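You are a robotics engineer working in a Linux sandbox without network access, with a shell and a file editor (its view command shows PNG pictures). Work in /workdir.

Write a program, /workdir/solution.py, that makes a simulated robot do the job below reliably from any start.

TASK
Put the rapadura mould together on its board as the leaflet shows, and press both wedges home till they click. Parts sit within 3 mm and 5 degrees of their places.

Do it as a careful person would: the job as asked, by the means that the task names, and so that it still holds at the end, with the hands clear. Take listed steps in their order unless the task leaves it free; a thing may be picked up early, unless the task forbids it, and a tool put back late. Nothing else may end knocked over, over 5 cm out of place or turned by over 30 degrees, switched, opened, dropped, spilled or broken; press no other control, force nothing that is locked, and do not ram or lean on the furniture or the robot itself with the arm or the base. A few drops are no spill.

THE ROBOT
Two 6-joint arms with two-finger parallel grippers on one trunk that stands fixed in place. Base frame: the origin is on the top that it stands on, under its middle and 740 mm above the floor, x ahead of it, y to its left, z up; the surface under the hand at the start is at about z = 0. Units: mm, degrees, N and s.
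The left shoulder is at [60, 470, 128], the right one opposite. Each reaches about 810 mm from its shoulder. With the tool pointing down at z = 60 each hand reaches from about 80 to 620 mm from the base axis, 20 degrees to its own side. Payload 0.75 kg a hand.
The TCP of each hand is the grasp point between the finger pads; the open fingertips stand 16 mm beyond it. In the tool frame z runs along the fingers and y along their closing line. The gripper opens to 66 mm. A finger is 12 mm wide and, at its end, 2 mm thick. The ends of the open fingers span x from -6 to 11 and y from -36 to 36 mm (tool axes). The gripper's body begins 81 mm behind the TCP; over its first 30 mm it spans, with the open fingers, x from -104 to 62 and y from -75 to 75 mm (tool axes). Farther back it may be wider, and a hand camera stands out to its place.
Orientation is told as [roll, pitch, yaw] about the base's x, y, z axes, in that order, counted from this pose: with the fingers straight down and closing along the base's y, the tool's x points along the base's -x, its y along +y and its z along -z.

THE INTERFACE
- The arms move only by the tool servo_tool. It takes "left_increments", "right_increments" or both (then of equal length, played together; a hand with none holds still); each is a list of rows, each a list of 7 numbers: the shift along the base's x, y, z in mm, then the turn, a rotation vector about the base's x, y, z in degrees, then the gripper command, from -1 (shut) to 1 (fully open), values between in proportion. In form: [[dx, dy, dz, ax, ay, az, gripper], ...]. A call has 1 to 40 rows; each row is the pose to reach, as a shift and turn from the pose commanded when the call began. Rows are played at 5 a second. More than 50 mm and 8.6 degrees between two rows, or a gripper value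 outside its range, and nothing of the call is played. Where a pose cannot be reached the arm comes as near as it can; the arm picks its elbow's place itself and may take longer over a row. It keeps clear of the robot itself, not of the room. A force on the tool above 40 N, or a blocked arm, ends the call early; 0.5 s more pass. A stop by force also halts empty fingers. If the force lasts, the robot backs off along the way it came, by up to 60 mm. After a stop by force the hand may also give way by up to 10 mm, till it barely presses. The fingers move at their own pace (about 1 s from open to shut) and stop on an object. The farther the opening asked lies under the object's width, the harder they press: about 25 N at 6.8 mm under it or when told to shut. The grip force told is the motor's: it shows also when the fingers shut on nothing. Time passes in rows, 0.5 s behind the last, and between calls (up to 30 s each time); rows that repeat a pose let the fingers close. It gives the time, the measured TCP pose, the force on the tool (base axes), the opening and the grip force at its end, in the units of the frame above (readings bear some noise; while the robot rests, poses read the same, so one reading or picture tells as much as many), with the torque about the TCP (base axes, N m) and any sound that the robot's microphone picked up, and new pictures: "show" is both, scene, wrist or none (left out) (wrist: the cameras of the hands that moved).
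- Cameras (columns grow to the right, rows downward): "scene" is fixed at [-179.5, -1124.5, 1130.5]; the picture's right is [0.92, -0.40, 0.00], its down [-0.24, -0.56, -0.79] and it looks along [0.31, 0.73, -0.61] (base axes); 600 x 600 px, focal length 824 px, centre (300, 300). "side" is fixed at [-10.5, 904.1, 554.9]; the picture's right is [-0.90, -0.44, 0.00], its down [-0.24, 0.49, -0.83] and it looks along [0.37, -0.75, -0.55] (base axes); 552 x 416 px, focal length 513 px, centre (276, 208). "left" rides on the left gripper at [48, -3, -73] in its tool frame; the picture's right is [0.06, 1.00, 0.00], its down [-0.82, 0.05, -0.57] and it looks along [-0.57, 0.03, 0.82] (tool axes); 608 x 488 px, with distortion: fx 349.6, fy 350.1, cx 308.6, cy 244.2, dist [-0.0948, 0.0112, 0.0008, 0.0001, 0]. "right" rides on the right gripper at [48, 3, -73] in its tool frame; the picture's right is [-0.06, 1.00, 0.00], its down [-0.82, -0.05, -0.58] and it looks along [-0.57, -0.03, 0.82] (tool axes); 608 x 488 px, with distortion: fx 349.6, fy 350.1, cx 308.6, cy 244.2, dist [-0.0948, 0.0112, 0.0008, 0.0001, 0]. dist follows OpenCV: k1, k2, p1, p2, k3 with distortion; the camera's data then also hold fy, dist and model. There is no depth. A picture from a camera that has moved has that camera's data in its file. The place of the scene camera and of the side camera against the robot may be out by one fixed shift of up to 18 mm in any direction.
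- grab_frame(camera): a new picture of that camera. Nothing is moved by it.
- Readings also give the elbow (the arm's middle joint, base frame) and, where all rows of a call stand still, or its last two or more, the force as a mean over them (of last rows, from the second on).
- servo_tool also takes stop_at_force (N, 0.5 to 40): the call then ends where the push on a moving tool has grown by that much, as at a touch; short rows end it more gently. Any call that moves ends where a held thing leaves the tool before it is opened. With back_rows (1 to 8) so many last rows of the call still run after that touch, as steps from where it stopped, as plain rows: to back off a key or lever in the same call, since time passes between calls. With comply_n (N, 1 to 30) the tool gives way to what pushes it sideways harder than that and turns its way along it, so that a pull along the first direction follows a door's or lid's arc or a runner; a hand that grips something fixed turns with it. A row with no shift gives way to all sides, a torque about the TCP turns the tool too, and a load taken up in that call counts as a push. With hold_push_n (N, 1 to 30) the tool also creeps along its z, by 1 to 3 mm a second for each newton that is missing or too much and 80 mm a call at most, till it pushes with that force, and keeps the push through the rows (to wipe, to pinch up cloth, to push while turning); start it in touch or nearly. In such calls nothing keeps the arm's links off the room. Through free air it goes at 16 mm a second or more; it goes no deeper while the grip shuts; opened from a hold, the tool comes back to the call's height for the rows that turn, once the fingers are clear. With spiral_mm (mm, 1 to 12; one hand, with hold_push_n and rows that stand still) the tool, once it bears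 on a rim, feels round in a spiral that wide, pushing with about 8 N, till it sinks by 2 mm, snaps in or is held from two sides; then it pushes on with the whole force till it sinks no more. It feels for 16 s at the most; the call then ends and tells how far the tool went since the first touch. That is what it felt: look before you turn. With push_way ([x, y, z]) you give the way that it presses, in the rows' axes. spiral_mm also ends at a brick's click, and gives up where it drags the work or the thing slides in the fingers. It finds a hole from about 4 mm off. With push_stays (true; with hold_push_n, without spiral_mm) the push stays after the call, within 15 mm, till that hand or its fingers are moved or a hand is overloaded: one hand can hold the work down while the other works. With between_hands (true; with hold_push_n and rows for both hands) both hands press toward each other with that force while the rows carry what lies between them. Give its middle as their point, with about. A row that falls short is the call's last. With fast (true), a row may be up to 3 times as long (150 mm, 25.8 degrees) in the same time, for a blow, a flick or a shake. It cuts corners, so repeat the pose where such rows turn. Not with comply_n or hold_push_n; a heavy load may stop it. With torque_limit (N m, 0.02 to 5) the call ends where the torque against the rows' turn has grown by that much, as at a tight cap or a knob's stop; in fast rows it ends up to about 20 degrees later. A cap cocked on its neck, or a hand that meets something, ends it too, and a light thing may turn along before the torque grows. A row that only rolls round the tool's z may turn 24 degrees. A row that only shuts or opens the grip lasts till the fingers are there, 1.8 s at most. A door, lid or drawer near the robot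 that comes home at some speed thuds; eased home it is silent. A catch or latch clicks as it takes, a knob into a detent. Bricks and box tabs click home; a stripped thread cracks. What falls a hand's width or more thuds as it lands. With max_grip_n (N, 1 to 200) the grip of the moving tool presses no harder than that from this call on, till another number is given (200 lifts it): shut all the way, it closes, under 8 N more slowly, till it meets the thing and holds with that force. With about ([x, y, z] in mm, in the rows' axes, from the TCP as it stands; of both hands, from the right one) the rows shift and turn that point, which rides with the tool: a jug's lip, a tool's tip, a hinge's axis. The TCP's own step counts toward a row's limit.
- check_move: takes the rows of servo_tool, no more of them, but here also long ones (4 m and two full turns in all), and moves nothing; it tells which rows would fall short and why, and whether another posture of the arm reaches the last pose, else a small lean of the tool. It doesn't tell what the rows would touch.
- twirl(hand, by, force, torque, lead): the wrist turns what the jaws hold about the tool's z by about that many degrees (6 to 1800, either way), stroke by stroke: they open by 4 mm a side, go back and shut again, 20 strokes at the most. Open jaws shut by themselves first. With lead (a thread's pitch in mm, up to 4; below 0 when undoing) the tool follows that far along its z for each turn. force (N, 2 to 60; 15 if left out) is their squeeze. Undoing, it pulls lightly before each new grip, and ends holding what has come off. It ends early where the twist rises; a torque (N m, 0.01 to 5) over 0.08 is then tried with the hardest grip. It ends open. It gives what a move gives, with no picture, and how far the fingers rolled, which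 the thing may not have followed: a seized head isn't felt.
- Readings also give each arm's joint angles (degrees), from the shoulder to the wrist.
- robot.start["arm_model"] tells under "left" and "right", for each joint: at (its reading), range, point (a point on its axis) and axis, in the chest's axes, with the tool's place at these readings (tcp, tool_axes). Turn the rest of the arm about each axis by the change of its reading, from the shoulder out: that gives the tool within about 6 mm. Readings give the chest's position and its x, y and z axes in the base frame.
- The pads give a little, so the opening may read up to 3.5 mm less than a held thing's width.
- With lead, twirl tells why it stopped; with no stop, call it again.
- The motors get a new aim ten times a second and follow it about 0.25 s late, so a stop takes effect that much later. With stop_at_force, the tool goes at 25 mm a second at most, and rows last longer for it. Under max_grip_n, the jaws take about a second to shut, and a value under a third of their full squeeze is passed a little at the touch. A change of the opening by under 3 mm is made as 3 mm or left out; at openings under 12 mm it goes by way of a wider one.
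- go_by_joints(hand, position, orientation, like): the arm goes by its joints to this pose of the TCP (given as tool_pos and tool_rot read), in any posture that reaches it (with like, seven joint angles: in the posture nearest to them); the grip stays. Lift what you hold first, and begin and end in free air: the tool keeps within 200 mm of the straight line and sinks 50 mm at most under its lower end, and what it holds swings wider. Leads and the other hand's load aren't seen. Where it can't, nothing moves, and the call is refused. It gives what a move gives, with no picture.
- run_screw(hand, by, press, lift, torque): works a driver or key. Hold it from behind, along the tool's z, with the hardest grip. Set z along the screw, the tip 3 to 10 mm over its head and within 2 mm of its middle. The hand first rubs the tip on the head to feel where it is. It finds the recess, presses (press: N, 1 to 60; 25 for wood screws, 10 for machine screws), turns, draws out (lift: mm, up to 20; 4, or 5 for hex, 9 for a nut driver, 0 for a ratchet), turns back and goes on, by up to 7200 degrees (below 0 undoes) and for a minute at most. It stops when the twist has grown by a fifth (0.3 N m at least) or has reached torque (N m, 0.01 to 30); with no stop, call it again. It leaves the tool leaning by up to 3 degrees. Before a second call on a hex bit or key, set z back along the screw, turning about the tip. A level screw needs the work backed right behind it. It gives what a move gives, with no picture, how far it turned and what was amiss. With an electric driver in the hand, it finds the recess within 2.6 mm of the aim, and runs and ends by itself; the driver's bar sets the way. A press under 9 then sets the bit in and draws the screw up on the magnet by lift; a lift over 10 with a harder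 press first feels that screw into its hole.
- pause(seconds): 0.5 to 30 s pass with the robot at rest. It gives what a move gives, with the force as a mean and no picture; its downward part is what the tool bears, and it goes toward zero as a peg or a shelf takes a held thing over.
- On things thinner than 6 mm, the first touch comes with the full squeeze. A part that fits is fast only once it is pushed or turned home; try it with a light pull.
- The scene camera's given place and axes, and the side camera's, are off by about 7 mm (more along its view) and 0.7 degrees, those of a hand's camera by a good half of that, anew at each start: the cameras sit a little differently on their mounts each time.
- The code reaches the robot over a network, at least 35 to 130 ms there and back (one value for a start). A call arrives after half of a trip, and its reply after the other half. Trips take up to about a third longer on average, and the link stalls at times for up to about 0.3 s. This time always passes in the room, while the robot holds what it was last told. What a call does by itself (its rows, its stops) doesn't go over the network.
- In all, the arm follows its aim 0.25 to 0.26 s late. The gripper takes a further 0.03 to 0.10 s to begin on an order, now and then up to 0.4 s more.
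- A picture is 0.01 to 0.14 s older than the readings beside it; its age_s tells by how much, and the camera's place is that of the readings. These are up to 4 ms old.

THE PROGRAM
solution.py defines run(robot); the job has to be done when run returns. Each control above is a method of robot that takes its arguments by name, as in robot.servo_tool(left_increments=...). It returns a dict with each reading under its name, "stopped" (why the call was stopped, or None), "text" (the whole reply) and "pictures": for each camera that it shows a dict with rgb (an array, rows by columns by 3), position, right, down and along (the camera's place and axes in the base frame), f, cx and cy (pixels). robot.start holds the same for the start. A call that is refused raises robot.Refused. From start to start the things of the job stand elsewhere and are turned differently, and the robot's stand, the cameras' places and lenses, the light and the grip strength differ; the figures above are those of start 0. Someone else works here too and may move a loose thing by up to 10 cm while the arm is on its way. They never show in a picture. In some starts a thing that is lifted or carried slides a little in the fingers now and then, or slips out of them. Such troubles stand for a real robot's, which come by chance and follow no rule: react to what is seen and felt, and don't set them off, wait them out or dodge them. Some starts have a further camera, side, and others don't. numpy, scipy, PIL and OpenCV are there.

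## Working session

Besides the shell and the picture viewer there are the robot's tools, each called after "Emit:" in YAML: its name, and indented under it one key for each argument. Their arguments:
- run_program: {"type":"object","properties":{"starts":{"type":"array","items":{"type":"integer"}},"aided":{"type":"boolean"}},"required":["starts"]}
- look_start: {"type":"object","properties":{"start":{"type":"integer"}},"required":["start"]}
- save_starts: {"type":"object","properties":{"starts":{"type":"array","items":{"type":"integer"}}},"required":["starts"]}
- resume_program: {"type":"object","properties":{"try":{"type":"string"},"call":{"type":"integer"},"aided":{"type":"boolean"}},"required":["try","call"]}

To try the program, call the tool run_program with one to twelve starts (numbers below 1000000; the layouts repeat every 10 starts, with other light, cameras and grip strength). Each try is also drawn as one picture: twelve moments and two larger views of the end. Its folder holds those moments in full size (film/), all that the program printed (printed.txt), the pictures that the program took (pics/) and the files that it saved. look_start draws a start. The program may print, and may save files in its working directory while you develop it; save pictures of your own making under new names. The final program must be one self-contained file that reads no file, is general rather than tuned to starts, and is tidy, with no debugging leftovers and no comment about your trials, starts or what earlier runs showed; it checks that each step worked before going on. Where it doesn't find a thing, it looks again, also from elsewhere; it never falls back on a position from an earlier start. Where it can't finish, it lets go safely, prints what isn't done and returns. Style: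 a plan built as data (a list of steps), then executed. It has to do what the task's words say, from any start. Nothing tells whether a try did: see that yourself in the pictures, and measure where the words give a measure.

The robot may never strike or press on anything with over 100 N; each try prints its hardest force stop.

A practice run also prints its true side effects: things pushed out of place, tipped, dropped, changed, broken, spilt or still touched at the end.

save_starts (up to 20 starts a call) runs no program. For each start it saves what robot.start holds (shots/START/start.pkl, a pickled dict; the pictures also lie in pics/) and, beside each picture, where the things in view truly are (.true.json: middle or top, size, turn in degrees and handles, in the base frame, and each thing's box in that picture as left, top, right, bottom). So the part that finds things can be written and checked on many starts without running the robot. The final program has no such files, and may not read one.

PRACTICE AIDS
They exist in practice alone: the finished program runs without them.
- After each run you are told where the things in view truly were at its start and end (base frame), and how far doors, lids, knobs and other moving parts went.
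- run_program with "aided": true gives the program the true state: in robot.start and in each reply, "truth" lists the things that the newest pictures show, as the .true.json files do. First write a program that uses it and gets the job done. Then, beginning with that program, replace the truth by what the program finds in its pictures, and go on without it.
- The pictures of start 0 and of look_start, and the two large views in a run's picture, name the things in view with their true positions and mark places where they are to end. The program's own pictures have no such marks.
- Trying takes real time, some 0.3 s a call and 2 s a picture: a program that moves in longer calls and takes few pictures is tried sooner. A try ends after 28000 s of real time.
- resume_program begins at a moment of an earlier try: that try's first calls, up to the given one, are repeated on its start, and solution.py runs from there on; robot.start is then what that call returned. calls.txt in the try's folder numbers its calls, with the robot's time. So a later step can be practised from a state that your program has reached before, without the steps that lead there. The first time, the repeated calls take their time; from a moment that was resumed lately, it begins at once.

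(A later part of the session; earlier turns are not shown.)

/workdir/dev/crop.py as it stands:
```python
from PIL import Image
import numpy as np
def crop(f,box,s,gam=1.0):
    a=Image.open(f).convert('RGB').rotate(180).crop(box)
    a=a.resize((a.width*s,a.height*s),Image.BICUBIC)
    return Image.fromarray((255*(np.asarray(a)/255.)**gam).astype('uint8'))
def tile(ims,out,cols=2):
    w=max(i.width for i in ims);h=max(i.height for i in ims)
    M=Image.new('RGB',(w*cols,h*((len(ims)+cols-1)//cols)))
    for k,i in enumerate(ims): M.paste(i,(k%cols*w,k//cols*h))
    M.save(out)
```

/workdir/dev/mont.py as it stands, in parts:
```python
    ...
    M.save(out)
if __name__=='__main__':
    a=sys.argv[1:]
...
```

View /workdir/v/m.png

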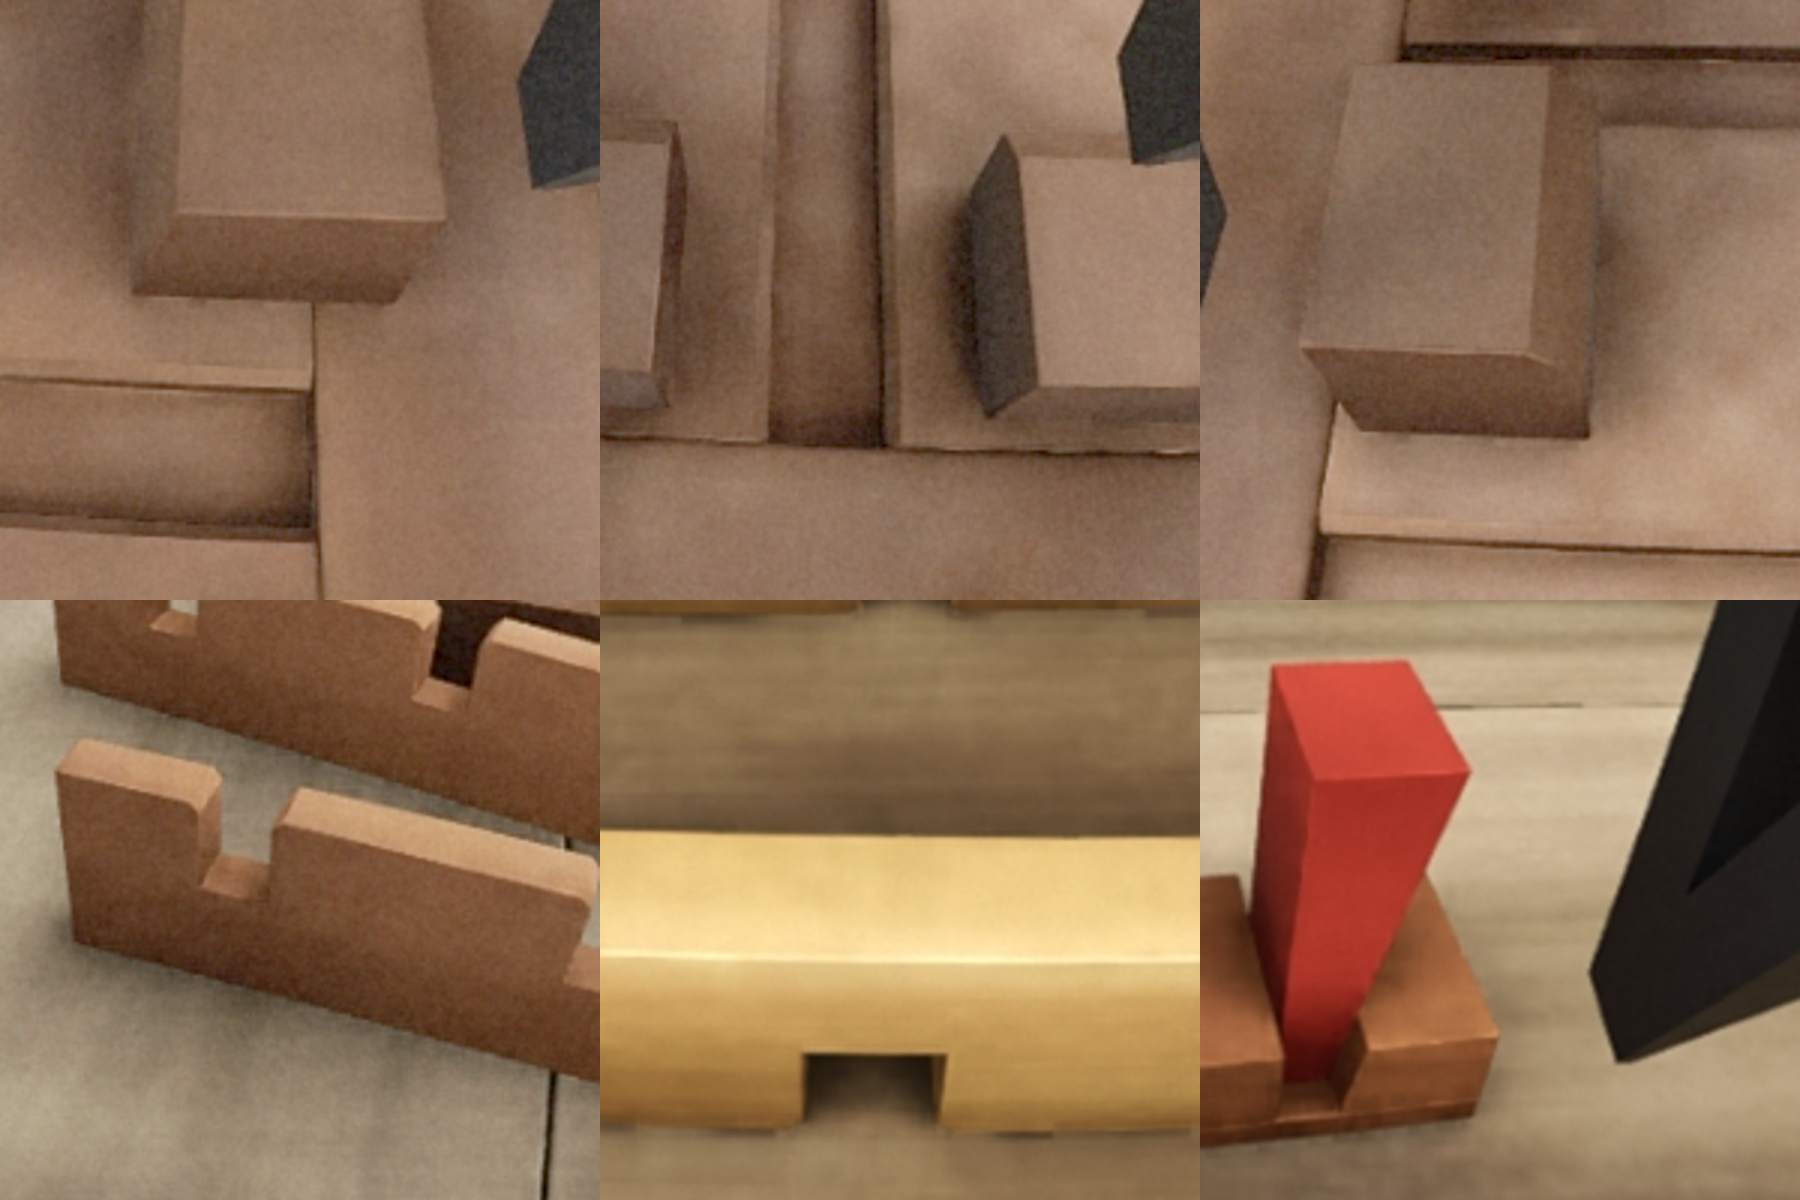

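```bash
cd /workdir; cat > dev/rough.py <<'EOF'
import numpy as np, json, cv2
from scipy.optimize import least_squares
from scipy.spatial.transform import Rotation as Rot
K=np.array([[349.6,0,308.6],[0,350.1,244.2],[0,0,1]]);D=np.array([-0.0948,0.0112,0.0008,0.0001,0])
def cam(f):
    j=json.load(open(f)); R=np.array([j['right'],j['down'],j['along']]).T; return Rot.from_matrix(R).as_matrix(),np.array(j['position'])
# board frame: X to the wedge end, Y = +x of base
names='a b h gl p sx sy l0 l1 lh ly0 ly1 r0 r1 rh'.split()
x0=[165,100,22,141,58,150,85,-137,-113,22,12,46,125,148,22]
def pts(g):
    a,b,h,gl,p,sx,sy,l0,l1,lh,ly0,ly1,r0,r1,rh=g
    return dict(cLf=(-a,b,h),cLn=(-a,-b,h),cRf=(a,b,h),cRn=(a,-b,h),sLf=(-sx,sy,h+2),sLn=(-sx,-sy,h+2),sRf=(sx,sy,h+2),sRn=(sx,-sy,h+2),
      bRf=(a,b,0),bRn=(a,-b,0),gL=(-gl,0,h),gR=(gl,0,h),gLf=(-gl,p,h),gLn=(-gl,-p,h),gRf=(gl,p,h),gRn=(gl,-p,h),
      l0f1=(l0,ly1,h+lh),l0f0=(l0,ly0,h+lh),l0n0=(l0,-ly0,h+lh),l0n1=(l0,-ly1,h+lh),l0f0b=(l0,ly0,h),l0n0b=(l0,-ly0,h),l1n0=(l1,-ly0,h+lh),l1n1=(l1,-ly1,h+lh),
      r1n1=(r1,-ly1,h+rh),r1n0=(r1,-ly0,h+rh),r0n1=(r0,-ly1,h+rh),r0n0=(r0,-ly0,h+rh),r1n1b=(r1,-ly1,h),r1n0b=(r1,-ly0,h),r1f0=(r1,ly0,h+rh),r1f1=(r1,ly1,h+rh),r0f0=(r0,ly0,h+rh))
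A='runs/002_start0/pics/';B='runs/003_start0/pics/'
obs={A+'014_left.json':dict(cLf=(128,414),cLn=(483,437),cRf=(223,80),cRn=(415,92),sLf=(156,390),sLn=(453,408),sRf=(237,86),sRn=(401,97),gL=(309,371),gLf=(209,364),gLn=(407,378),gR=(318,103),gRf=(257,100),gRn=(380,107)),
A+'016_left.json':dict(cLf=(71,400),cLn=(577,422),sLf=(112,366),sLn=(535,383),sRf=(230,29),sRn=(420,35),gL=(324,340),gR=(326,42),cRn=(434,32),cRf=(213,25),l0f1=(207,301),l0f0=(286,304),l0n0=(367,306)),
B+'019_left.json':dict(sLf=(33,470),sRf=(214,17),sRn=(436,22),gL=(325,435),gR=(327,30),gRf=(242,29),gRn=(409,34),l0f1=(153,405),l0f0=(268,411),l0n0=(395,416),l0n1=(509,415),l0f0b=(272,423),l0n0b=(379,427),l1n0=(391,340),l1n1=(492,344)),
A+'025_right.json':dict(cRn=(43,427),cRf=(560,395),sRn=(82,387),sRf=(513,360),sLn=(186,38),sLf=(376,26),gL=(281,42),gR=(293,339),r1n1=(160,346),r1n0=(254,343),r0n0=(253,286),r1n1b=(181,363),r1f0=(330,333),r1f1=(428,329),r0f0=(326,278)),
A+'024_right.json':dict(cRn=(70,336),cRf=(523,305),bRn=(101,355),bRf=(498,328),sRn=(107,302),sLn=(192,21),sLf=(366,9),gR=(292,264),r1n0=(255,255),r0n0=(255,211),r1f0=(322,246),r1f1=(401,241),r0f0=(319,204)),
B+'027_left.json':dict(cRf=(397,107),sRf=(375,118),gRn=(355,432),r1n1=(398,352),r0n1=(310,351),r1n1b=(382,380),r1n0=(384,244),r0n0=(314,242),r1f0=(377,178),r0f0=(317,177),r1f1=(372,125)),
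A+'012_left.json':dict(cLf=(148,102),cLn=(94,372),sLf=(159,117),sLn=(114,349),sRn=(593,372),gLn=(144,315),gRn=(560,333),gLf=(178,146)),
}
fs=list(obs); cams=[cam(f) for f in fs]
def res(x,pr=False):
    g=x[:15]; bx,by,yaw=x[15:18]; P=pts(g); out=[]
    Rb=Rot.from_euler('z',yaw,degrees=True).as_matrix()
    for k,f in enumerate(fs):
        d=x[18+6*k:24+6*k]; R,t=cams[k]; R=Rot.from_rotvec(d[3:],degrees=True).as_matrix()@R; t=t+d[:3]
        Q=np.array([P[n] for n in obs[f]])@Rb.T+[bx,by,0]
        uv=cv2.projectPoints((Q-t)@R,np.zeros(3),np.zeros(3),K,D)[0][:,0]
        e=uv-(np.array([607.5,487.5])-np.array(list(obs[f].values())))
        if pr: print(f,np.round(d,1),np.round(np.abs(e).max(),1))
        out+=list(e.ravel())+list(d[:3]/8)+list(d[3:]/3)
    out.append((g[3]-141.5)*10)
    return np.array(out)
r=least_squares(res,np.r_[x0,380,140,-86,np.zeros(6*len(fs))],loss='soft_l1')
res(r.x,True); print(dict(zip(names,np.round(r.x[:15],1))),r.x[15:18])
EOF
python3 dev/rough.py
```

```text
runs/002_start0/pics/014_left.json [-1.  -3.   1.2  2.1 -0.7  0.2] 3.1
runs/002_start0/pics/016_left.json [-0.8 -1.3 -1.8  1.4 -0.5 -0.2] 3.7
runs/003_start0/pics/019_left.json [-0.1 -4.6 -0.4  1.8 -0.2 -0.2] 7.9
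runs/002_start0/pics/025_right.json [-2.8  0.2 -1.8 -0.2  0.7  1. ] 4.2
runs/002_start0/pics/024_right.json [-3.   0.6 -1.1 -0.2  0.7  0.9] 3.8
runs/003_start0/pics/027_left.json [ 6.   3.2 -5.6  0.7 -2.2  0.1] 2.8
runs/002_start0/pics/012_left.json [ 2.8  5.3 -7.5  1.3 -1.7  0.4] 3.3
{'a': np.float64(176.2), 'b': np.float64(110.1), 'h': np.float64(29.6), 'gl': np.float64(141.5), 'p': np.float64(66.8), 'sx': np.float64(160.3), 'sy': np.float64(93.5), 'l0': np.float64(-137.2), 'l1': np.float64(-115.8), 'lh': np.float64(24.8), 'ly0': np.float64(15.8), 'ly1': np.float64(50.6), 'r0': np.float64(127.4), 'r1': np.float64(150.7), 'rh': np.float64(25.3)} [369.23635126 155.66060454 -89.40260124]
```

```bash
cd /workdir; cat > dev/core0.py <<'EOF'
import numpy as np, cv2, json
from scipy.spatial.transform import Rotation as Rot
from scipy.ndimage import map_coordinates
from PIL import Image

def pose(p=(0,0,0), R=np.eye(3)):
    T=np.eye(4); T[:3,:3]=R; T[:3,3]=p; return T
def turn(v): return Rot.from_rotvec(v,degrees=True).as_matrix()
def apply(T,P): return np.asarray(P)@T[:3,:3].T+T[:3,3]
inv=np.linalg.inv
R0=np.diag([-1.,1,-1])

class Prism:
    def __init__(s,profile,axis,lo,hi):
        s.profile=np.array(profile,float); s.axis=axis; s.lo=lo; s.hi=hi; s.plane=[k for k in range(3) if k!=axis]
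    def corners(s,at):
        P=np.zeros((len(s.profile),3)); P[:,s.plane]=s.profile; P[:,s.axis]=at; return P
    def edges(s):
        a,b=s.corners(s.lo),s.corners(s.hi)
        return np.concatenate([np.stack([a,b],1),np.stack([a,np.roll(a,-1,0)],1),np.stack([b,np.roll(b,-1,0)],1)])
    def hides(s,P,eye):
        d=eye-P; dk=np.where(np.abs(d[:,s.axis])<1e-9,1e-9,d[:,s.axis])
        ta,tb=(s.lo-P[:,s.axis])/dk,(s.hi-P[:,s.axis])/dk
        eps=0.4/np.linalg.norm(d,axis=1)
        t0=np.maximum(np.minimum(ta,tb),eps); t1=np.minimum(np.maximum(ta,tb),1)
        p,q=P[:,None,s.plane],d[:,None,s.plane]
        a=s.profile[None]; e=np.roll(s.profile,-1,0)[None]-a
        cr=lambda u,v:u[...,0]*v[...,1]-u[...,1]*v[...,0]
        den=cr(q,e); den=np.where(np.abs(den)<1e-9,1e-9,den)
        t=cr(a-p,e)/den; u=cr(a-p,q)/den
        hit=(u>=0)&(u<1)&(t>t0[:,None])
        return (t1>t0)&((hit.sum(1)%2==1)|(hit&(t<t1[:,None])).any(1))
def box(x0,x1,y0,y1,z0,z1): return Prism([(x0,z0),(x1,z0),(x1,z1),(x0,z1)],1,y0,y1)

class View:
    def __init__(s,pic):
        s.rgb=pic['rgb']; s.h,s.w=s.rgb.shape[:2]
        s.pose=pose(pic['position'],Rot.from_matrix(np.array([pic['right'],pic['down'],pic['along']]).T).as_matrix())
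        s.f=np.array([pic['f'],pic.get('fy',pic['f'])]); s.c=np.array([pic['cx'],pic['cy']])-0.5; s.dist=np.array(pic.get('dist',np.zeros(5)))
        f=cv2.GaussianBlur(s.rgb.astype(np.float32),(0,0),0.8)
        s.tone=np.log(f+15)
        g=cv2.GaussianBlur(s.rgb.astype(np.float32),(0,0),2)
        dark=((g.max(2)<85)&(g[...,0]-g[...,2]<0.12*g[...,0]+4)).astype(np.uint8)
        dark=cv2.morphologyEx(dark,cv2.MORPH_OPEN,np.ones((9,9),np.uint8))
        s.free=cv2.dilate(dark,np.ones((17,17),np.uint8))==0
    def project(s,P):
        z=np.maximum(P[...,2],1e-3); x=np.clip(P[...,0]/z,-1.6,1.6); y=np.clip(P[...,1]/z,-1.6,1.6); r=x*x+y*y
        k1,k2,p1,p2,k3=s.dist; k=1+r*(k1+r*(k2+r*k3))
        return np.stack([x*k+2*p1*x*y+p2*(r+2*x*x),y*k+p1*(r+2*y*y)+2*p2*x*y],-1)*s.f+s.c
    def sees(s,uv,m=4):
        ok=(uv[:,0]>m)&(uv[:,0]<s.w-1-m)&(uv[:,1]>m)&(uv[:,1]<s.h-1-m)
        i=np.clip(np.round(uv).astype(int),0,[s.w-1,s.h-1])
        return ok&s.free[i[:,1],i[:,0]]
    def steps(s,uv,n,reach):
        k=np.arange(-reach-2,reach+2.01,0.5); t=np.stack([-n[:,1],n[:,0]],1)
        acc=0
        for a in (-3,-1.5,0,1.5,3):
            m=(uv[:,None]+a*t[:,None]+k[None,:,None]*n[:,None]).astype(np.float32)
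            acc=acc+cv2.remap(s.tone,m[...,0],m[...,1],cv2.INTER_LINEAR,borderMode=cv2.BORDER_REPLICATE)/5
        d=acc[:,3:]-acc[:,:-3]
        g=np.linalg.norm(d,axis=2)/1.5/np.sqrt(3); k=(k[3:]+k[:-3])/2
        a,b,c=g[:,:-2],g[:,1:-1],g[:,2:]
        peak=(b>a)&(b>=c)
        off=k[1:-1]+0.25*(a-c)/np.minimum(a-2*b+c,-1e-9)
        return np.where(peak,off,0),np.where(peak,b,0)

def samples(view,E,T,blockers,gap=7):
    """edge index and fraction of the visible samples; T: object in camera"""
    L=np.linalg.norm(E[:,1]-E[:,0],axis=1); n=np.maximum(np.round(L/1.0).astype(int),1)
    idx=np.repeat(np.arange(len(E)),n); fr=np.concatenate([(np.arange(k)+.5)/k for k in n])
    P=E[idx,0]+(E[idx,1]-E[idx,0])*fr[:,None]; C=apply(T,P); uv=view.project(C)
    step=np.linalg.norm(view.project(apply(T,P+(E[idx,1]-E[idx,0])/n[idx,None]))-uv,axis=1)
    ends=np.minimum(fr,1-fr)*n[idx]*step
    ok=(C[:,2]>15)&view.sees(uv)&(ends>3.5)
    idx,fr,P,step=idx[ok],fr[ok],P[ok],step[ok]
    cum=np.floor(np.cumsum(step)/gap); keep=np.r_[True,cum[1:]!=cum[:-1]][:len(idx)]
    idx,fr,P=idx[keep],fr[keep],P[keep]
    vis=np.ones(len(P),bool)
    for prisms,Tb in blockers:
        Q=apply(inv(Tb)@T,P); eye=inv(Tb)[:3,3]
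        for p in prisms: vis&=~p.hides(Q,eye)
    return idx[vis],fr[vis]

def nudge(T,d,pivot):
    c=apply(T,pivot); R=turn(d[3:]); return pose(c+d[:3]-R@c,R)@T

def fit(view,shape,T,sig=(10,10,10,3,3,3),spreads=(10,6,3.5,2,1.2),others=(),pivot=None,ret=False):
    E=np.concatenate([p.edges() for p in shape]); T0=T; d=np.zeros(6)
    pivot=inv(T)[:3,3] if pivot is None else pivot
    W=np.diag(1/np.array(sig,float)**2)
    for sp in spreads:
        T=nudge(T0,d,pivot)
        idx,fr=samples(view,E,T,[(shape,T),*others])
        if len(idx)<10: return T,0,None
        P=E[idx,0]+(E[idx,1]-E[idx,0])*fr[:,None]; D=(E[idx,1]-E[idx,0]); D/=np.linalg.norm(D,axis=1)[:,None]
        uv=view.project(apply(T,P)); t=view.project(apply(T,P+.1*D))-uv; t/=np.linalg.norm(t,axis=1)[:,None]+1e-12
        n=np.stack([-t[:,1],t[:,0]],1)
        off,g=view.steps(uv,n,int(2.5*sp+1))
        q=g**2/(g**2+0.04**2)
        J=np.stack([((view.project(apply(nudge(T0,d+.01*e,pivot),P))-uv)*n).sum(1)/.01 for e in np.eye(6)],1)
        dd=np.zeros(6)
        for it in range(8):
            s=sp*(1-.06*it)
            r=off-(J@dd)[:,None]; w=q*np.exp(-.5*(r/s)**2)
            best=w.argmax(1); k=np.arange(len(w)); tgt=off[k,best]; wt=w[k,best]
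            H=(J.T*wt)@J/(4*s*s)+W
            dd=np.linalg.solve(H,(J.T*wt)@tgt/(4*s*s)-W@d)
        d=d+dd
    T=nudge(T0,d,pivot)
    if ret: return T,wt.mean(),(idx,fr,uv+tgt[:,None]*n,n,wt)
    return T,wt.mean(),H

def draw(view,items,scale=1.5,gam=.75):
    im=cv2.resize((255*(view.rgb/255.)**gam).astype(np.uint8),None,fx=scale,fy=scale,interpolation=cv2.INTER_CUBIC)
    for shape,T in items:
        E=np.concatenate([p.edges() for p in shape]); idx,fr=samples(view,E,T,items,gap=5)
        uv=view.project(apply(T,E[idx,0]+(E[idx,1]-E[idx,0])*fr[:,None]))
        for u in uv: cv2.circle(im,tuple(np.round(((u+.5)*scale-.5)*16).astype(int)),10,(0,255,255),-1,cv2.LINE_AA,4)
    return Image.fromarray(im).rotate(180)
def load(f):
    j=json.load(open(f.replace('.png','.json'))); j['rgb']=np.asarray(Image.open(f).convert('RGB')); return View(j)
EOF
cat > dev/ba.py <<'EOF'
import sys; sys.path.insert(0,'dev')
from core0 import *
from crop import tile
from scipy.optimize import least_squares
import pickle
G=dict(a=176,b=110,h=30,gl=141.5,p=66.5,gw=6.8,gc=1.5,gd=5,l0=-139,l1=-116,lc=3,lh=25,ly0=15.8,ly1=50.6,r0=127.4,rb=123,r1=150.7,rh=25)
def board(g):
    g=type('G',(),g); h=g.h
    prof=[(-g.b,0),(g.b,0),(g.b,h)]
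    for y in (g.p,0,-g.p):
        prof+=[(y+g.gw+g.gc,h),(y+g.gw,h-g.gc),(y+g.gw,h-g.gd),(y-g.gw,h-g.gd),(y-g.gw,h-g.gc),(y-g.gw-g.gc,h)]
    prof+=[(-g.b,h)]
    S=[Prism(prof,0,-g.gl,g.gl),box(g.gl,g.a,-g.b,g.b,0,h),box(-g.a,-g.gl,-g.b,g.b,0,h)]
    for y0,y1 in ((g.ly0,g.ly1),(-g.ly1,-g.ly0)):
        S.append(Prism([(g.l0,h),(g.l1,h),(g.l1,h+g.lh-g.lc),(g.l1-g.lc,h+g.lh),(g.l0,h+g.lh)],1,y0,y1))
        S.append(Prism([(g.rb,h),(g.r1,h),(g.r1,h+g.rh),(g.r0,h+g.rh)],1,y0,y1))
    return S
A='runs/002_start0/pics/';B='runs/003_start0/pics/'
files=[A+f'{k:03d}_left.png' for k in (11,12,13,14,16,17,18)]+[A+f'{k:03d}_right.png' for k in (22,24,25)]+[B+f'{k:03d}_left.png' for k in (18,19,21,22,23,24,26,27,28,30,31,32)]+[B+f'{k:03d}_right.png' for k in (11,13)]
if __name__=='__main__':
    V=[load(f) for f in files]; Tb=pose([369.2,155.7,0],turn([0,0,-89.4]))
    Ts=[]
    for v,f in zip(V,files):
        best=None
        for rx in (-2,0,2):
            T=nudge(inv(v.pose)@Tb,np.array([0,0,0,rx,0,0]),inv(inv(v.pose)@Tb)[:3,3])
            r=fit(v,board(G),T,spreads=(16,12,8,5,3,2))
            if best is None or r[1]>best[1]: best=r
        Ts.append(best[0]); print(f,round(best[1],2))
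    keys=list(G)
    for outer in range(5):
        ms=[]
        for k,v in enumerate(V):
            Ts[k],sc,m=fit(v,board(G),Ts[k],spreads=(4,2.5) if outer<2 else (2,1.2),ret=True); ms.append(m)
        def res(x):
            g=dict(zip(keys,x[:len(keys)])); E=np.concatenate([p.edges() for p in board(g)]); out=[]
            for k,v in enumerate(V):
                idx,fr,tg,n,w=ms[k]; T=nudge(Ts[k],x[len(keys)+6*k:][:6],inv(Ts[k])[:3,3])
                out.append(((v.project(apply(T,E[idx,0]+(E[idx,1]-E[idx,0])*fr[:,None]))-tg)*n).sum(1)*np.sqrt(w))
            out.append([(g['b']-110)*1000]); return np.concatenate(out)
        x=np.r_[[G[k] for k in keys],np.zeros(6*len(V))]
        for it in range(2):
            r0=res(x); J=np.stack([(res(x+1e-3*e)-r0)/1e-3 for e in np.eye(len(x))],1); x=x-np.linalg.solve(J.T@J+1e-2*np.eye(len(x)),J.T@r0)
        G=dict(zip(keys,x)); Ts=[nudge(T,x[len(keys)+6*k:][:6],inv(T)[:3,3]) for k,T in enumerate(Ts)]
        print({k:round(float(v),2) for k,v in G.items()},np.sqrt(np.mean(res(x)**2)))
    pickle.dump((G,Ts),open('dev/ba.pkl','wb'))
    for v,f,T in zip(V,files,Ts):
        C=Tb@inv(T); print(f[-22:],np.round(v.pose[:3,3]),np.round(C[:3,3]-v.pose[:3,3],1),np.round(Rot.from_matrix(C[:3,:3]@v.pose[:3,:3].T).as_rotvec(degrees=True),2))
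    tile([draw(V[k],[(board(G),Ts[k])],1.4) for k in (11,17,19,9)],'v/m.png')
EOF
time python3 dev/ba.py
```

```text
runs/002_start0/pics/011_left.png 0.65
runs/002_start0/pics/012_left.png 0.69
runs/002_start0/pics/013_left.png 0.73
runs/002_start0/pics/014_left.png 0.68
runs/002_start0/pics/016_left.png 0.7
runs/002_start0/pics/017_left.png 0.69
runs/002_start0/pics/018_left.png 0.66
runs/002_start0/pics/022_right.png 0.68
runs/002_start0/pics/024_right.png 0.63
runs/002_start0/pics/025_right.png 0.63
runs/003_start0/pics/018_left.png 0.69
runs/003_start0/pics/019_left.png 0.67
runs/003_start0/pics/021_left.png 0.66
runs/003_start0/pics/022_left.png 0.65
runs/003_start0/pics/023_left.png 0.69
runs/003_start0/pics/024_left.png 0.66
runs/003_start0/pics/026_left.png 0.63
runs/003_start0/pics/027_left.png 0.72
runs/003_start0/pics/028_left.png 0.66
runs/003_start0/pics/030_left.png 0.64
runs/003_start0/pics/031_left.png 0.64
runs/003_start0/pics/032_left.png 0.69
runs/003_start0/pics/011_right.png 0.64
runs/003_start0/pics/013_right.png 0.63
{'a': 175.46, 'b': 110.0, 'h': 28.9, 'gl': 141.2, 'p': 66.14, 'gw': 6.7, 'gc': 1.34, 'gd': 4.83, 'l0': -138.51, 'l1': -115.97, 'lc': 2.63, 'lh': 25.17, 'ly0': 15.5, 'ly1': 50.59, 'r0': 126.66, 'rb': 122.54, 'r1': 150.34, 'rh': 25.81} 1.1851428580399819
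{'a': 175.47, 'b': 110.0, 'h': 28.77, 'gl': 141.33, 'p': 66.06, 'gw': 6.66, 'gc': 1.33, 'gd': 4.84, 'l0': -138.37, 'l1': -116.31, 'lc': 2.2, 'lh': 25.25, 'ly0': 15.32, 'ly1': 50.82, 'r0': 126.82, 'rb': 122.34, 'r1': 150.42, 'rh': 26.06} 0.5616795581331477
{'a': 175.42, 'b': 110.0, 'h': 28.79, 'gl': 141.28, 'p': 66.1, 'gw': 6.61, 'gc': 1.42, 'gd': 4.82, 'l0': -138.27, 'l1': -116.37, 'lc': 2.05, 'lh': 25.35, 'ly0': 15.25, 'ly1': 50.94, 'r0': 126.82, 'rb': 122.14, 'r1': 150.39, 'rh': 26.08} 0.31935114925183994
{'a': 175.41, 'b': 110.0, 'h': 28.82, 'gl': 141.26, 'p': 66.12, 'gw': 6.58, 'gc': 1.45, 'gd': 4.82, 'l0': -138.23, 'l1': -116.45, 'lc': 1.87, 'lh': 25.44, 'ly0': 15.22, 'ly1': 51.0, 'r0': 126.83, 'rb': 122.05, 'r1': 150.38, 'rh': 26.07} 0.30817284687628527
{'a': 175.4, 'b': 110.0, 'h': 28.82, 'gl': 141.24, 'p': 66.13, 'gw': 6.58, 'gc': 1.46, 'gd': 4.83, 'l0': -138.22, 'l1': -116.54, 'lc': 1.67, 'lh': 25.56, 'ly0': 15.2, 'ly1': 51.03, 'r0': 126.82, 'rb': 121.99, 'r1': 150.38, 'rh': 26.05} 0.3043293043266411
art0/pics/011_left.png [367. 165. 317.] [ 4.1  3.4 -7.6] [ 1.64 -1.26  0.91]
art0/pics/012_left.png [285. 168. 275.] [ 3.7  4.4 -8.8] [ 1.53 -1.6   0.33]
art0/pics/013_left.png [254. 171. 194.] [ 6.4  4.4 -5.6] [ 1.1  -1.72 -0.17]
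art0/pics/014_left.png [378. 352. 262.] [-1.  -2.6 -3. ] [ 1.66 -0.57  0.22]
art0/pics/016_left.png [377. 353. 187.] [-1.5 -2.9 -3.1] [ 1.52 -0.62 -0.23]
art0/pics/017_left.png [376. 256. 184.] [-0.8 -3.3 -3.7] [ 1.32 -0.97 -0.09]
art0/pics/018_left.png [375. 177. 183.] [-0.4 -3.8 -3.6] [ 1.12 -1.18  0.1 ]
rt0/pics/022_right.png [ 379. -152.  277.] [-2.   1.6 -0.9] [-0.2   0.89  0.94]
rt0/pics/024_right.png [380. -82. 185.] [-2.5  1.7 -2.6] [-0.18  0.8   0.9 ]
rt0/pics/025_right.png [380. -41. 184.] [-2.8  1.  -3. ] [-0.21  0.79  1.1 ]
art0/pics/018_left.png [376. 379. 276.] [ 0.2 -2.6 -1.8] [ 1.77 -0.27  0.18]
art0/pics/019_left.png [377. 312. 158.] [-1.4 -3.4 -3.6] [ 1.39 -0.74 -0.31]
art0/pics/021_left.png [338. 301. 147.] [-1.1 -3.6 -3.7] [ 1.31 -0.85 -0.42]
art0/pics/022_left.png [412. 301. 152.] [-1.5 -3.4 -3.3] [ 1.49 -0.77 -0.25]
art0/pics/023_left.png [377. 214. 140.] [-0.9 -4.  -3.7] [ 1.22 -1.02 -0.23]
art0/pics/024_left.png [378. 123. 150.] [-0.5 -4.6 -3.9] [ 1.02 -1.29  0.1 ]
art0/pics/026_left.png [323.  92. 148.] [ 3.2 -3.4 -4.9] [ 0.76 -1.52  0.03]
art0/pics/027_left.png [280.  24. 149.] [ 6.6  3.2 -5.9] [ 0.78 -1.91  0.11]
art0/pics/028_left.png [329.  26. 150.] [ 6.6  3.2 -5.7] [ 0.9  -1.8   0.27]
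art0/pics/030_left.png [280. 258. 150.] [ 5.9  4.  -5.2] [ 1.56 -1.24 -0.4 ]
art0/pics/031_left.png [326. 259. 152.] [ 6.6  3.3 -2.7] [ 1.78 -0.46 -0.28]
art0/pics/032_left.png [330. 257. 212.] [ 6.6  2.9 -4.1] [ 2.07 -0.9   0.09]
rt0/pics/011_right.png [ 376. -111.  196.] [-2.5  1.9 -2.6] [-0.14  0.76  0.85]
rt0/pics/013_right.png [378. -62. 149.] [-2.6  1.9 -2.7] [-0.22  0.8   0.86]
real	0m17.163s
user	0m18.224s
sys	0m0.552s
```

View /workdir/v/m.png

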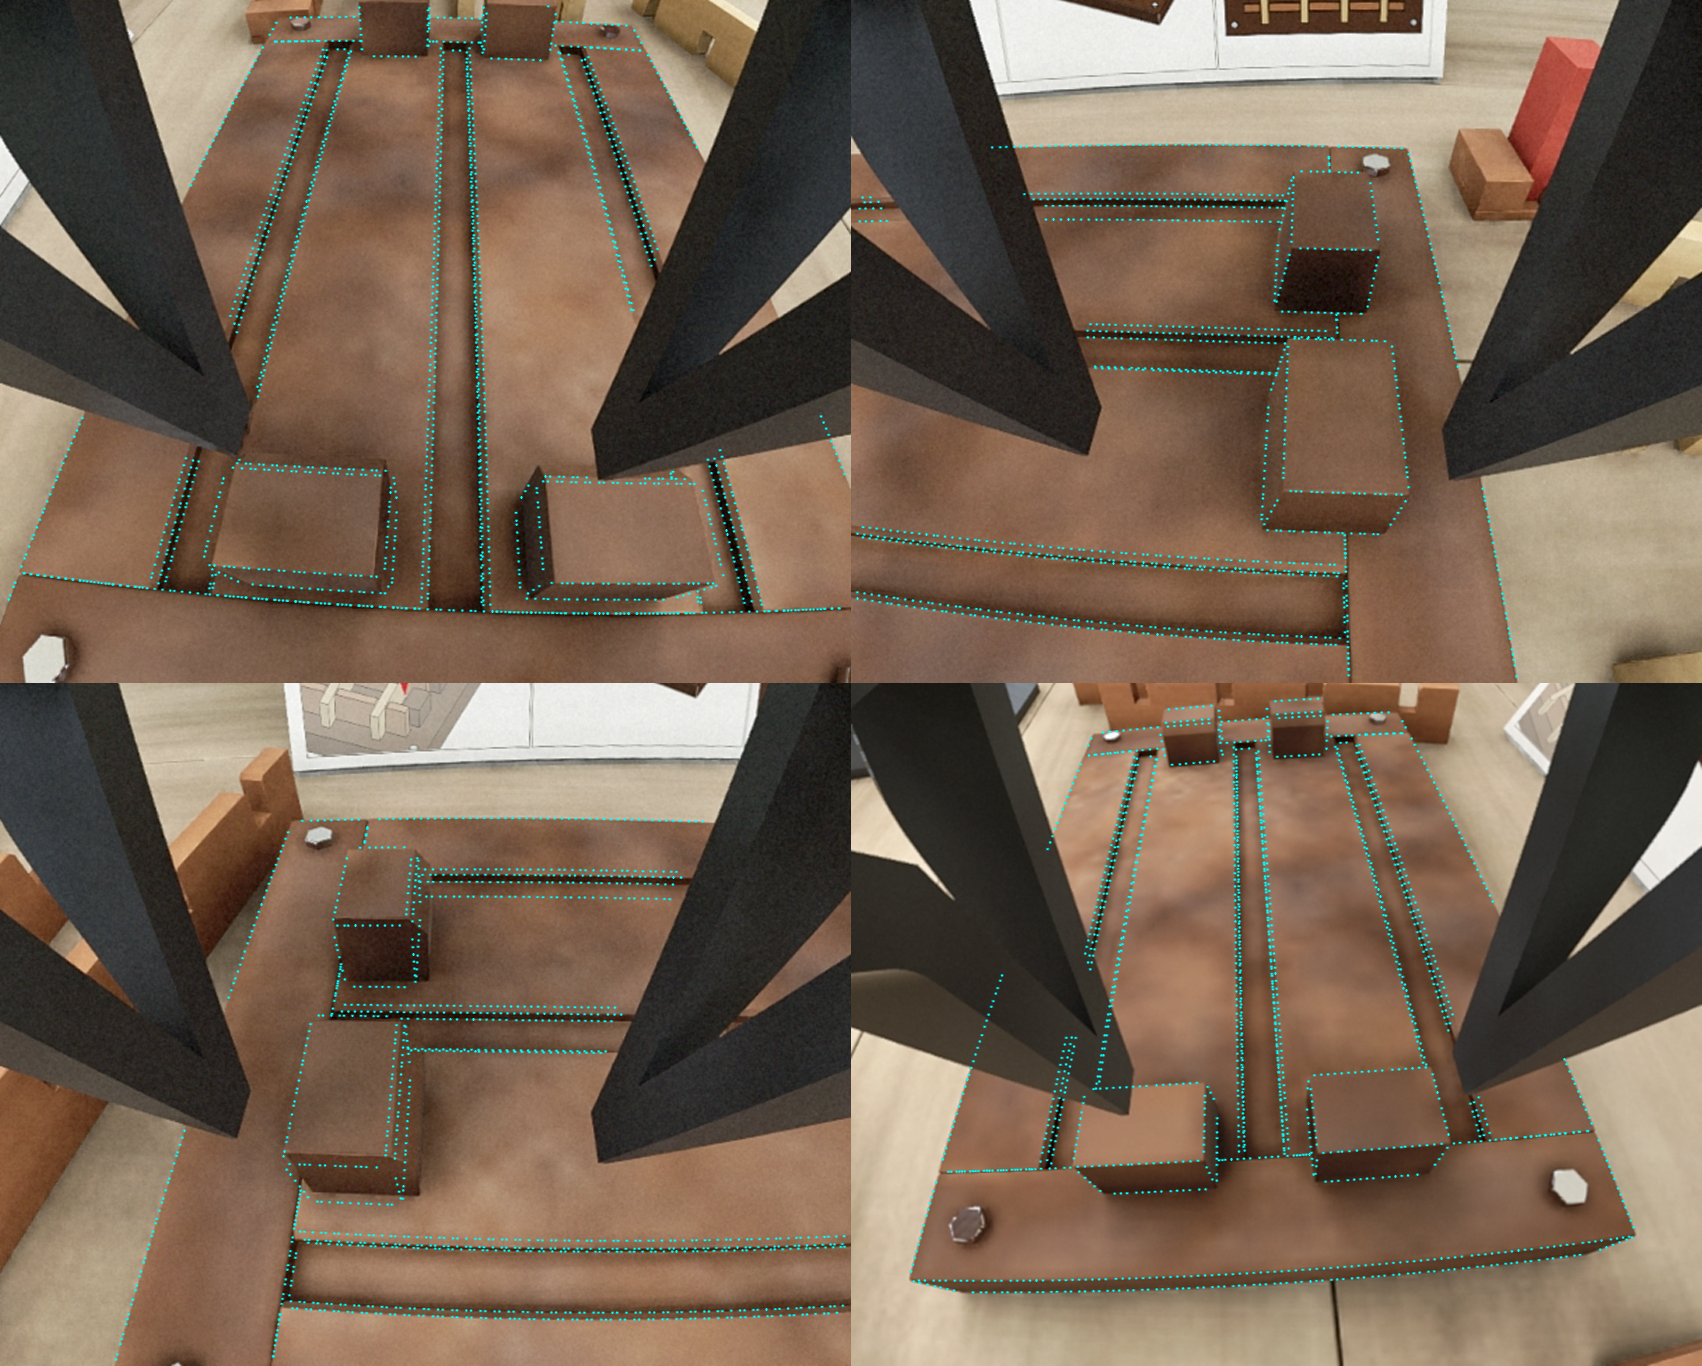

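```bash
cd /workdir; python3 - <<'EOF'
s=open('dev/ba.py').read()
s=s.replace("G=dict(a=176,b=110,h=30,gl=141.5,p=66.5,gw=6.8,gc=1.5,gd=5,l0=-139,l1=-116,lc=3,lh=25,ly0=15.8,ly1=50.6,r0=127.4,rb=123,r1=150.7,rh=25)","G=dict(a=175.4,b=110,h=28.8,gl=141.2,p=66.1,gw=6.6,gc=1.5,gd=5,l0=-138,l1=-112,lc=4,lh=26,ly0=15.2,ly1=51,r0=126.8,rb=122,r1=150.4,rh=26,my0=17,my1=49)")
s=s.replace("""    for y0,y1 in ((g.ly0,g.ly1),(-g.ly1,-g.ly0)):
""","""    for y0,y1,m0,m1 in ((g.ly0,g.ly1,g.my0,g.my1),(-g.ly1,-g.ly0,-g.my1,-g.my0)):
""").replace("(g.l0,h+g.lh)],1,y0,y1))","(g.l0,h+g.lh)],1,m0,m1))").replace("; print(f,round(best[1],2))","")
s=s.replace("    for v,f,T in zip(V,files,Ts):\n        C=Tb@inv(T); print(","    for v,f,T in zip(V,files,Ts):\n        C=Tb@inv(T); (")
open('dev/ba.py','w').write(s)
EOF
python3 dev/ba.py | tail -2
cat > dev/ba2.py <<'EOF'
import sys; sys.path.insert(0,'dev')
from core0 import *
from crop import tile
import pickle
from ba import board
GB=pickle.load(open('dev/ba.pkl','rb'))[0]
def longs(g):
    g=type('G',(),g); prof=[(-g.a,0),(g.a,0),(g.a,g.h)]
    for x in (1.5*g.p,.5*g.p,-.5*g.p,-1.5*g.p):
        prof+=[(x+g.w+g.c,g.h),(x+g.w,g.h-g.cz),(x+g.w,g.n),(x-g.w,g.n),(x-g.w,g.h-g.cz),(x-g.w-g.c,g.h)]
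    return [Prism(prof+[(-g.a,g.h)],1,-g.t,g.t)]
def cross(g):
    g=type('G',(),g); prof=[(g.a,g.h),(-g.a,g.h),(-g.a,0)]
    for x in (-g.p,0,g.p):
        prof+=[(x-g.w,0),(x-g.w,g.n),(x+g.w,g.n),(x+g.w,0)]
    return [Prism(prof+[(g.a,0)],1,-g.t,g.t)]
def wedge(g):
    g=type('G',(),g); return [Prism([(0,0),(g.b,0),(g.t,g.h),(0,g.h)],1,-g.w,g.w)]
A='runs/002_start0/pics/';B='runs/003_start0/pics/'
def run(mk,G,fix,items,out):
    V=[load(f) for f,_ in items]; Ts=[]; rng=np.random.default_rng(0)
    for v,(f,Tw) in zip(V,items):
        best=None
        for k in range(14):
            T=inv(v.pose)@Tw; T=nudge(T,np.r_[rng.normal(0,5,3),rng.normal(0,.7,3)],np.zeros(3))
            r=fit(v,mk(G),T,spreads=(12,8,5,3,2),pivot=np.array([0,0,20.]),sig=(10,10,10,2,2,2))
            if best is None or r[1]>best[1]: best=r
        Ts.append(best[0]); print(f,round(best[1],2))
    keys=list(G); G0=dict(G)
    for outer in range(6):
        ms=[]
        for k,v in enumerate(V):
            Ts[k],sc,m=fit(v,mk(G),Ts[k],spreads=(4,2.5) if outer<3 else (2,1.2),ret=True,pivot=np.array([0,0,20.]),sig=(3,3,3,1,1,1)); ms.append(m)
        def res(x):
            g=dict(zip(keys,x[:len(keys)])); E=np.concatenate([p.edges() for p in mk(g)]); o=[]
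            for k,v in enumerate(V):
                idx,fr,tg,n,w=ms[k]; T=nudge(Ts[k],x[len(keys)+6*k:][:6],np.array([0,0,20.]))
                o.append(((v.project(apply(T,E[idx,0]+(E[idx,1]-E[idx,0])*fr[:,None]))-tg)*n).sum(1)*np.sqrt(w))
            o.append([(g[fix]-G0[fix])*1000]); return np.concatenate(o)
        x=np.r_[[G[k] for k in keys],np.zeros(6*len(V))]
        for it in range(2):
            r0=res(x); J=np.stack([(res(x+1e-3*e)-r0)/1e-3 for e in np.eye(len(x))],1); x=x-np.linalg.solve(J.T@J+1e-1*np.eye(len(x)),J.T@r0)
        G=dict(zip(keys,x)); Ts=[nudge(T,x[len(keys)+6*k:][:6],np.array([0,0,20.])) for k,T in enumerate(Ts)]
    print({k:round(float(v),2) for k,v in G.items()},np.sqrt(np.mean(res(x)**2)))
    return [draw(V[k],[(mk(G),Ts[k])],1) for k in out]
W=lambda x,y,a,z=0:pose([x,y,z],turn([0,0,a]))
ims=run(longs,dict(a=140,h=41,p=70,w=7,c=3,cz=3,n=23,t=6),'a',[(A+'019_left.png',W(391,372,-13)),(A+'019_left.png',W(352,455,-6)),(B+'033_left.png',W(352,455,-6)),(B+'035_left.png',W(352,455,-6)),(B+'035_left.png',W(444,538,13)),(B+'033_left.png',W(444,538,13)),(B+'036_left.png',W(444,538,13)),(B+'038_left.png',W(444,538,13))],[0,2])
ims+=run(cross,dict(a=92,h=36,p=66,w=7,n=18,t=6),'a',[(B+'009_right.png',W(281,-154,-94)),(B+'010_right.png',W(281,-154,-94)),(B+'010_right.png',W(357,-166,-92)),(B+'002_right.png',W(409,-197,-102)),(B+'004_right.png',W(409,-197,-102)),(B+'024_left.png',W(409,-197,-102))],[0,1])
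ims+=run(wedge,dict(b=8,t=21,h=62,w=15),'w',[(B+f'{k:03d}_right.png',W(497,-145+9,-86,6)) for k in (2,3,4,6,10)]+[(B+f'{k:03d}_right.png',W(493,-91+9,-86,6)) for k in (3,6)],[2,3])
tile(ims,'v/m.png',3)
EOF
python3 dev/ba2.py
```

```text
{'a': 175.45, 'b': 110.0, 'h': 28.82, 'gl': 141.42, 'p': 66.12, 'gw': 6.57, 'gc': 1.45, 'gd': 4.83, 'l0': -138.43, 'l1': -112.7, 'lc': 4.7, 'lh': 25.93, 'ly0': 15.19, 'ly1': 51.05, 'r0': 126.9, 'rb': 122.02, 'r1': 150.42, 'rh': 26.08, 'my0': 17.13, 'my1': 48.98} 0.31144038417694253
{'a': 175.43, 'b': 110.0, 'h': 28.82, 'gl': 141.38, 'p': 66.13, 'gw': 6.57, 'gc': 1.46, 'gd': 4.83, 'l0': -138.39, 'l1': -112.68, 'lc': 4.69, 'lh': 25.91, 'ly0': 15.19, 'ly1': 51.06, 'r0': 126.87, 'rb': 122.01, 'r1': 150.4, 'rh': 26.07, 'my0': 17.14, 'my1': 48.99} 0.3071020504985926
runs/002_start0/pics/019_left.png 0.86
runs/002_start0/pics/019_left.png 0.85
runs/003_start0/pics/033_left.png 0.86
runs/003_start0/pics/035_left.png 0.82
runs/003_start0/pics/035_left.png 0.65
runs/003_start0/pics/033_left.png 0.6
runs/003_start0/pics/036_left.png 0.74
runs/003_start0/pics/038_left.png 0.67
{'a': 140.0, 'h': 41.67, 'p': 70.33, 'w': 6.75, 'c': 1.8, 'cz': 2.47, 'n': 22.62, 't': 5.98} 0.22930507620211582
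runs/003_start0/pics/009_right.png 0.74
runs/003_start0/pics/010_right.png 0.7
runs/003_start0/pics/010_right.png 0.55
runs/003_start0/pics/002_right.png 0.8
runs/003_start0/pics/004_right.png 0.79
runs/003_start0/pics/024_left.png 0.79
{'a': 92.0, 'h': 36.27, 'p': 66.08, 'w': 6.72, 'n': 18.75, 't': 6.0} 0.1844485382606548
runs/003_start0/pics/002_right.png 0.8
runs/003_start0/pics/003_right.png 0.78
runs/003_start0/pics/004_right.png 0.79
runs/003_start0/pics/006_right.png 0.79
runs/003_start0/pics/010_right.png 0.81
runs/003_start0/pics/003_right.png 0.85
runs/003_start0/pics/006_right.png 0.82
{'b': 9.11, 't': 21.28, 'h': 62.28, 'w': 15.0} 0.2539544754482021
```

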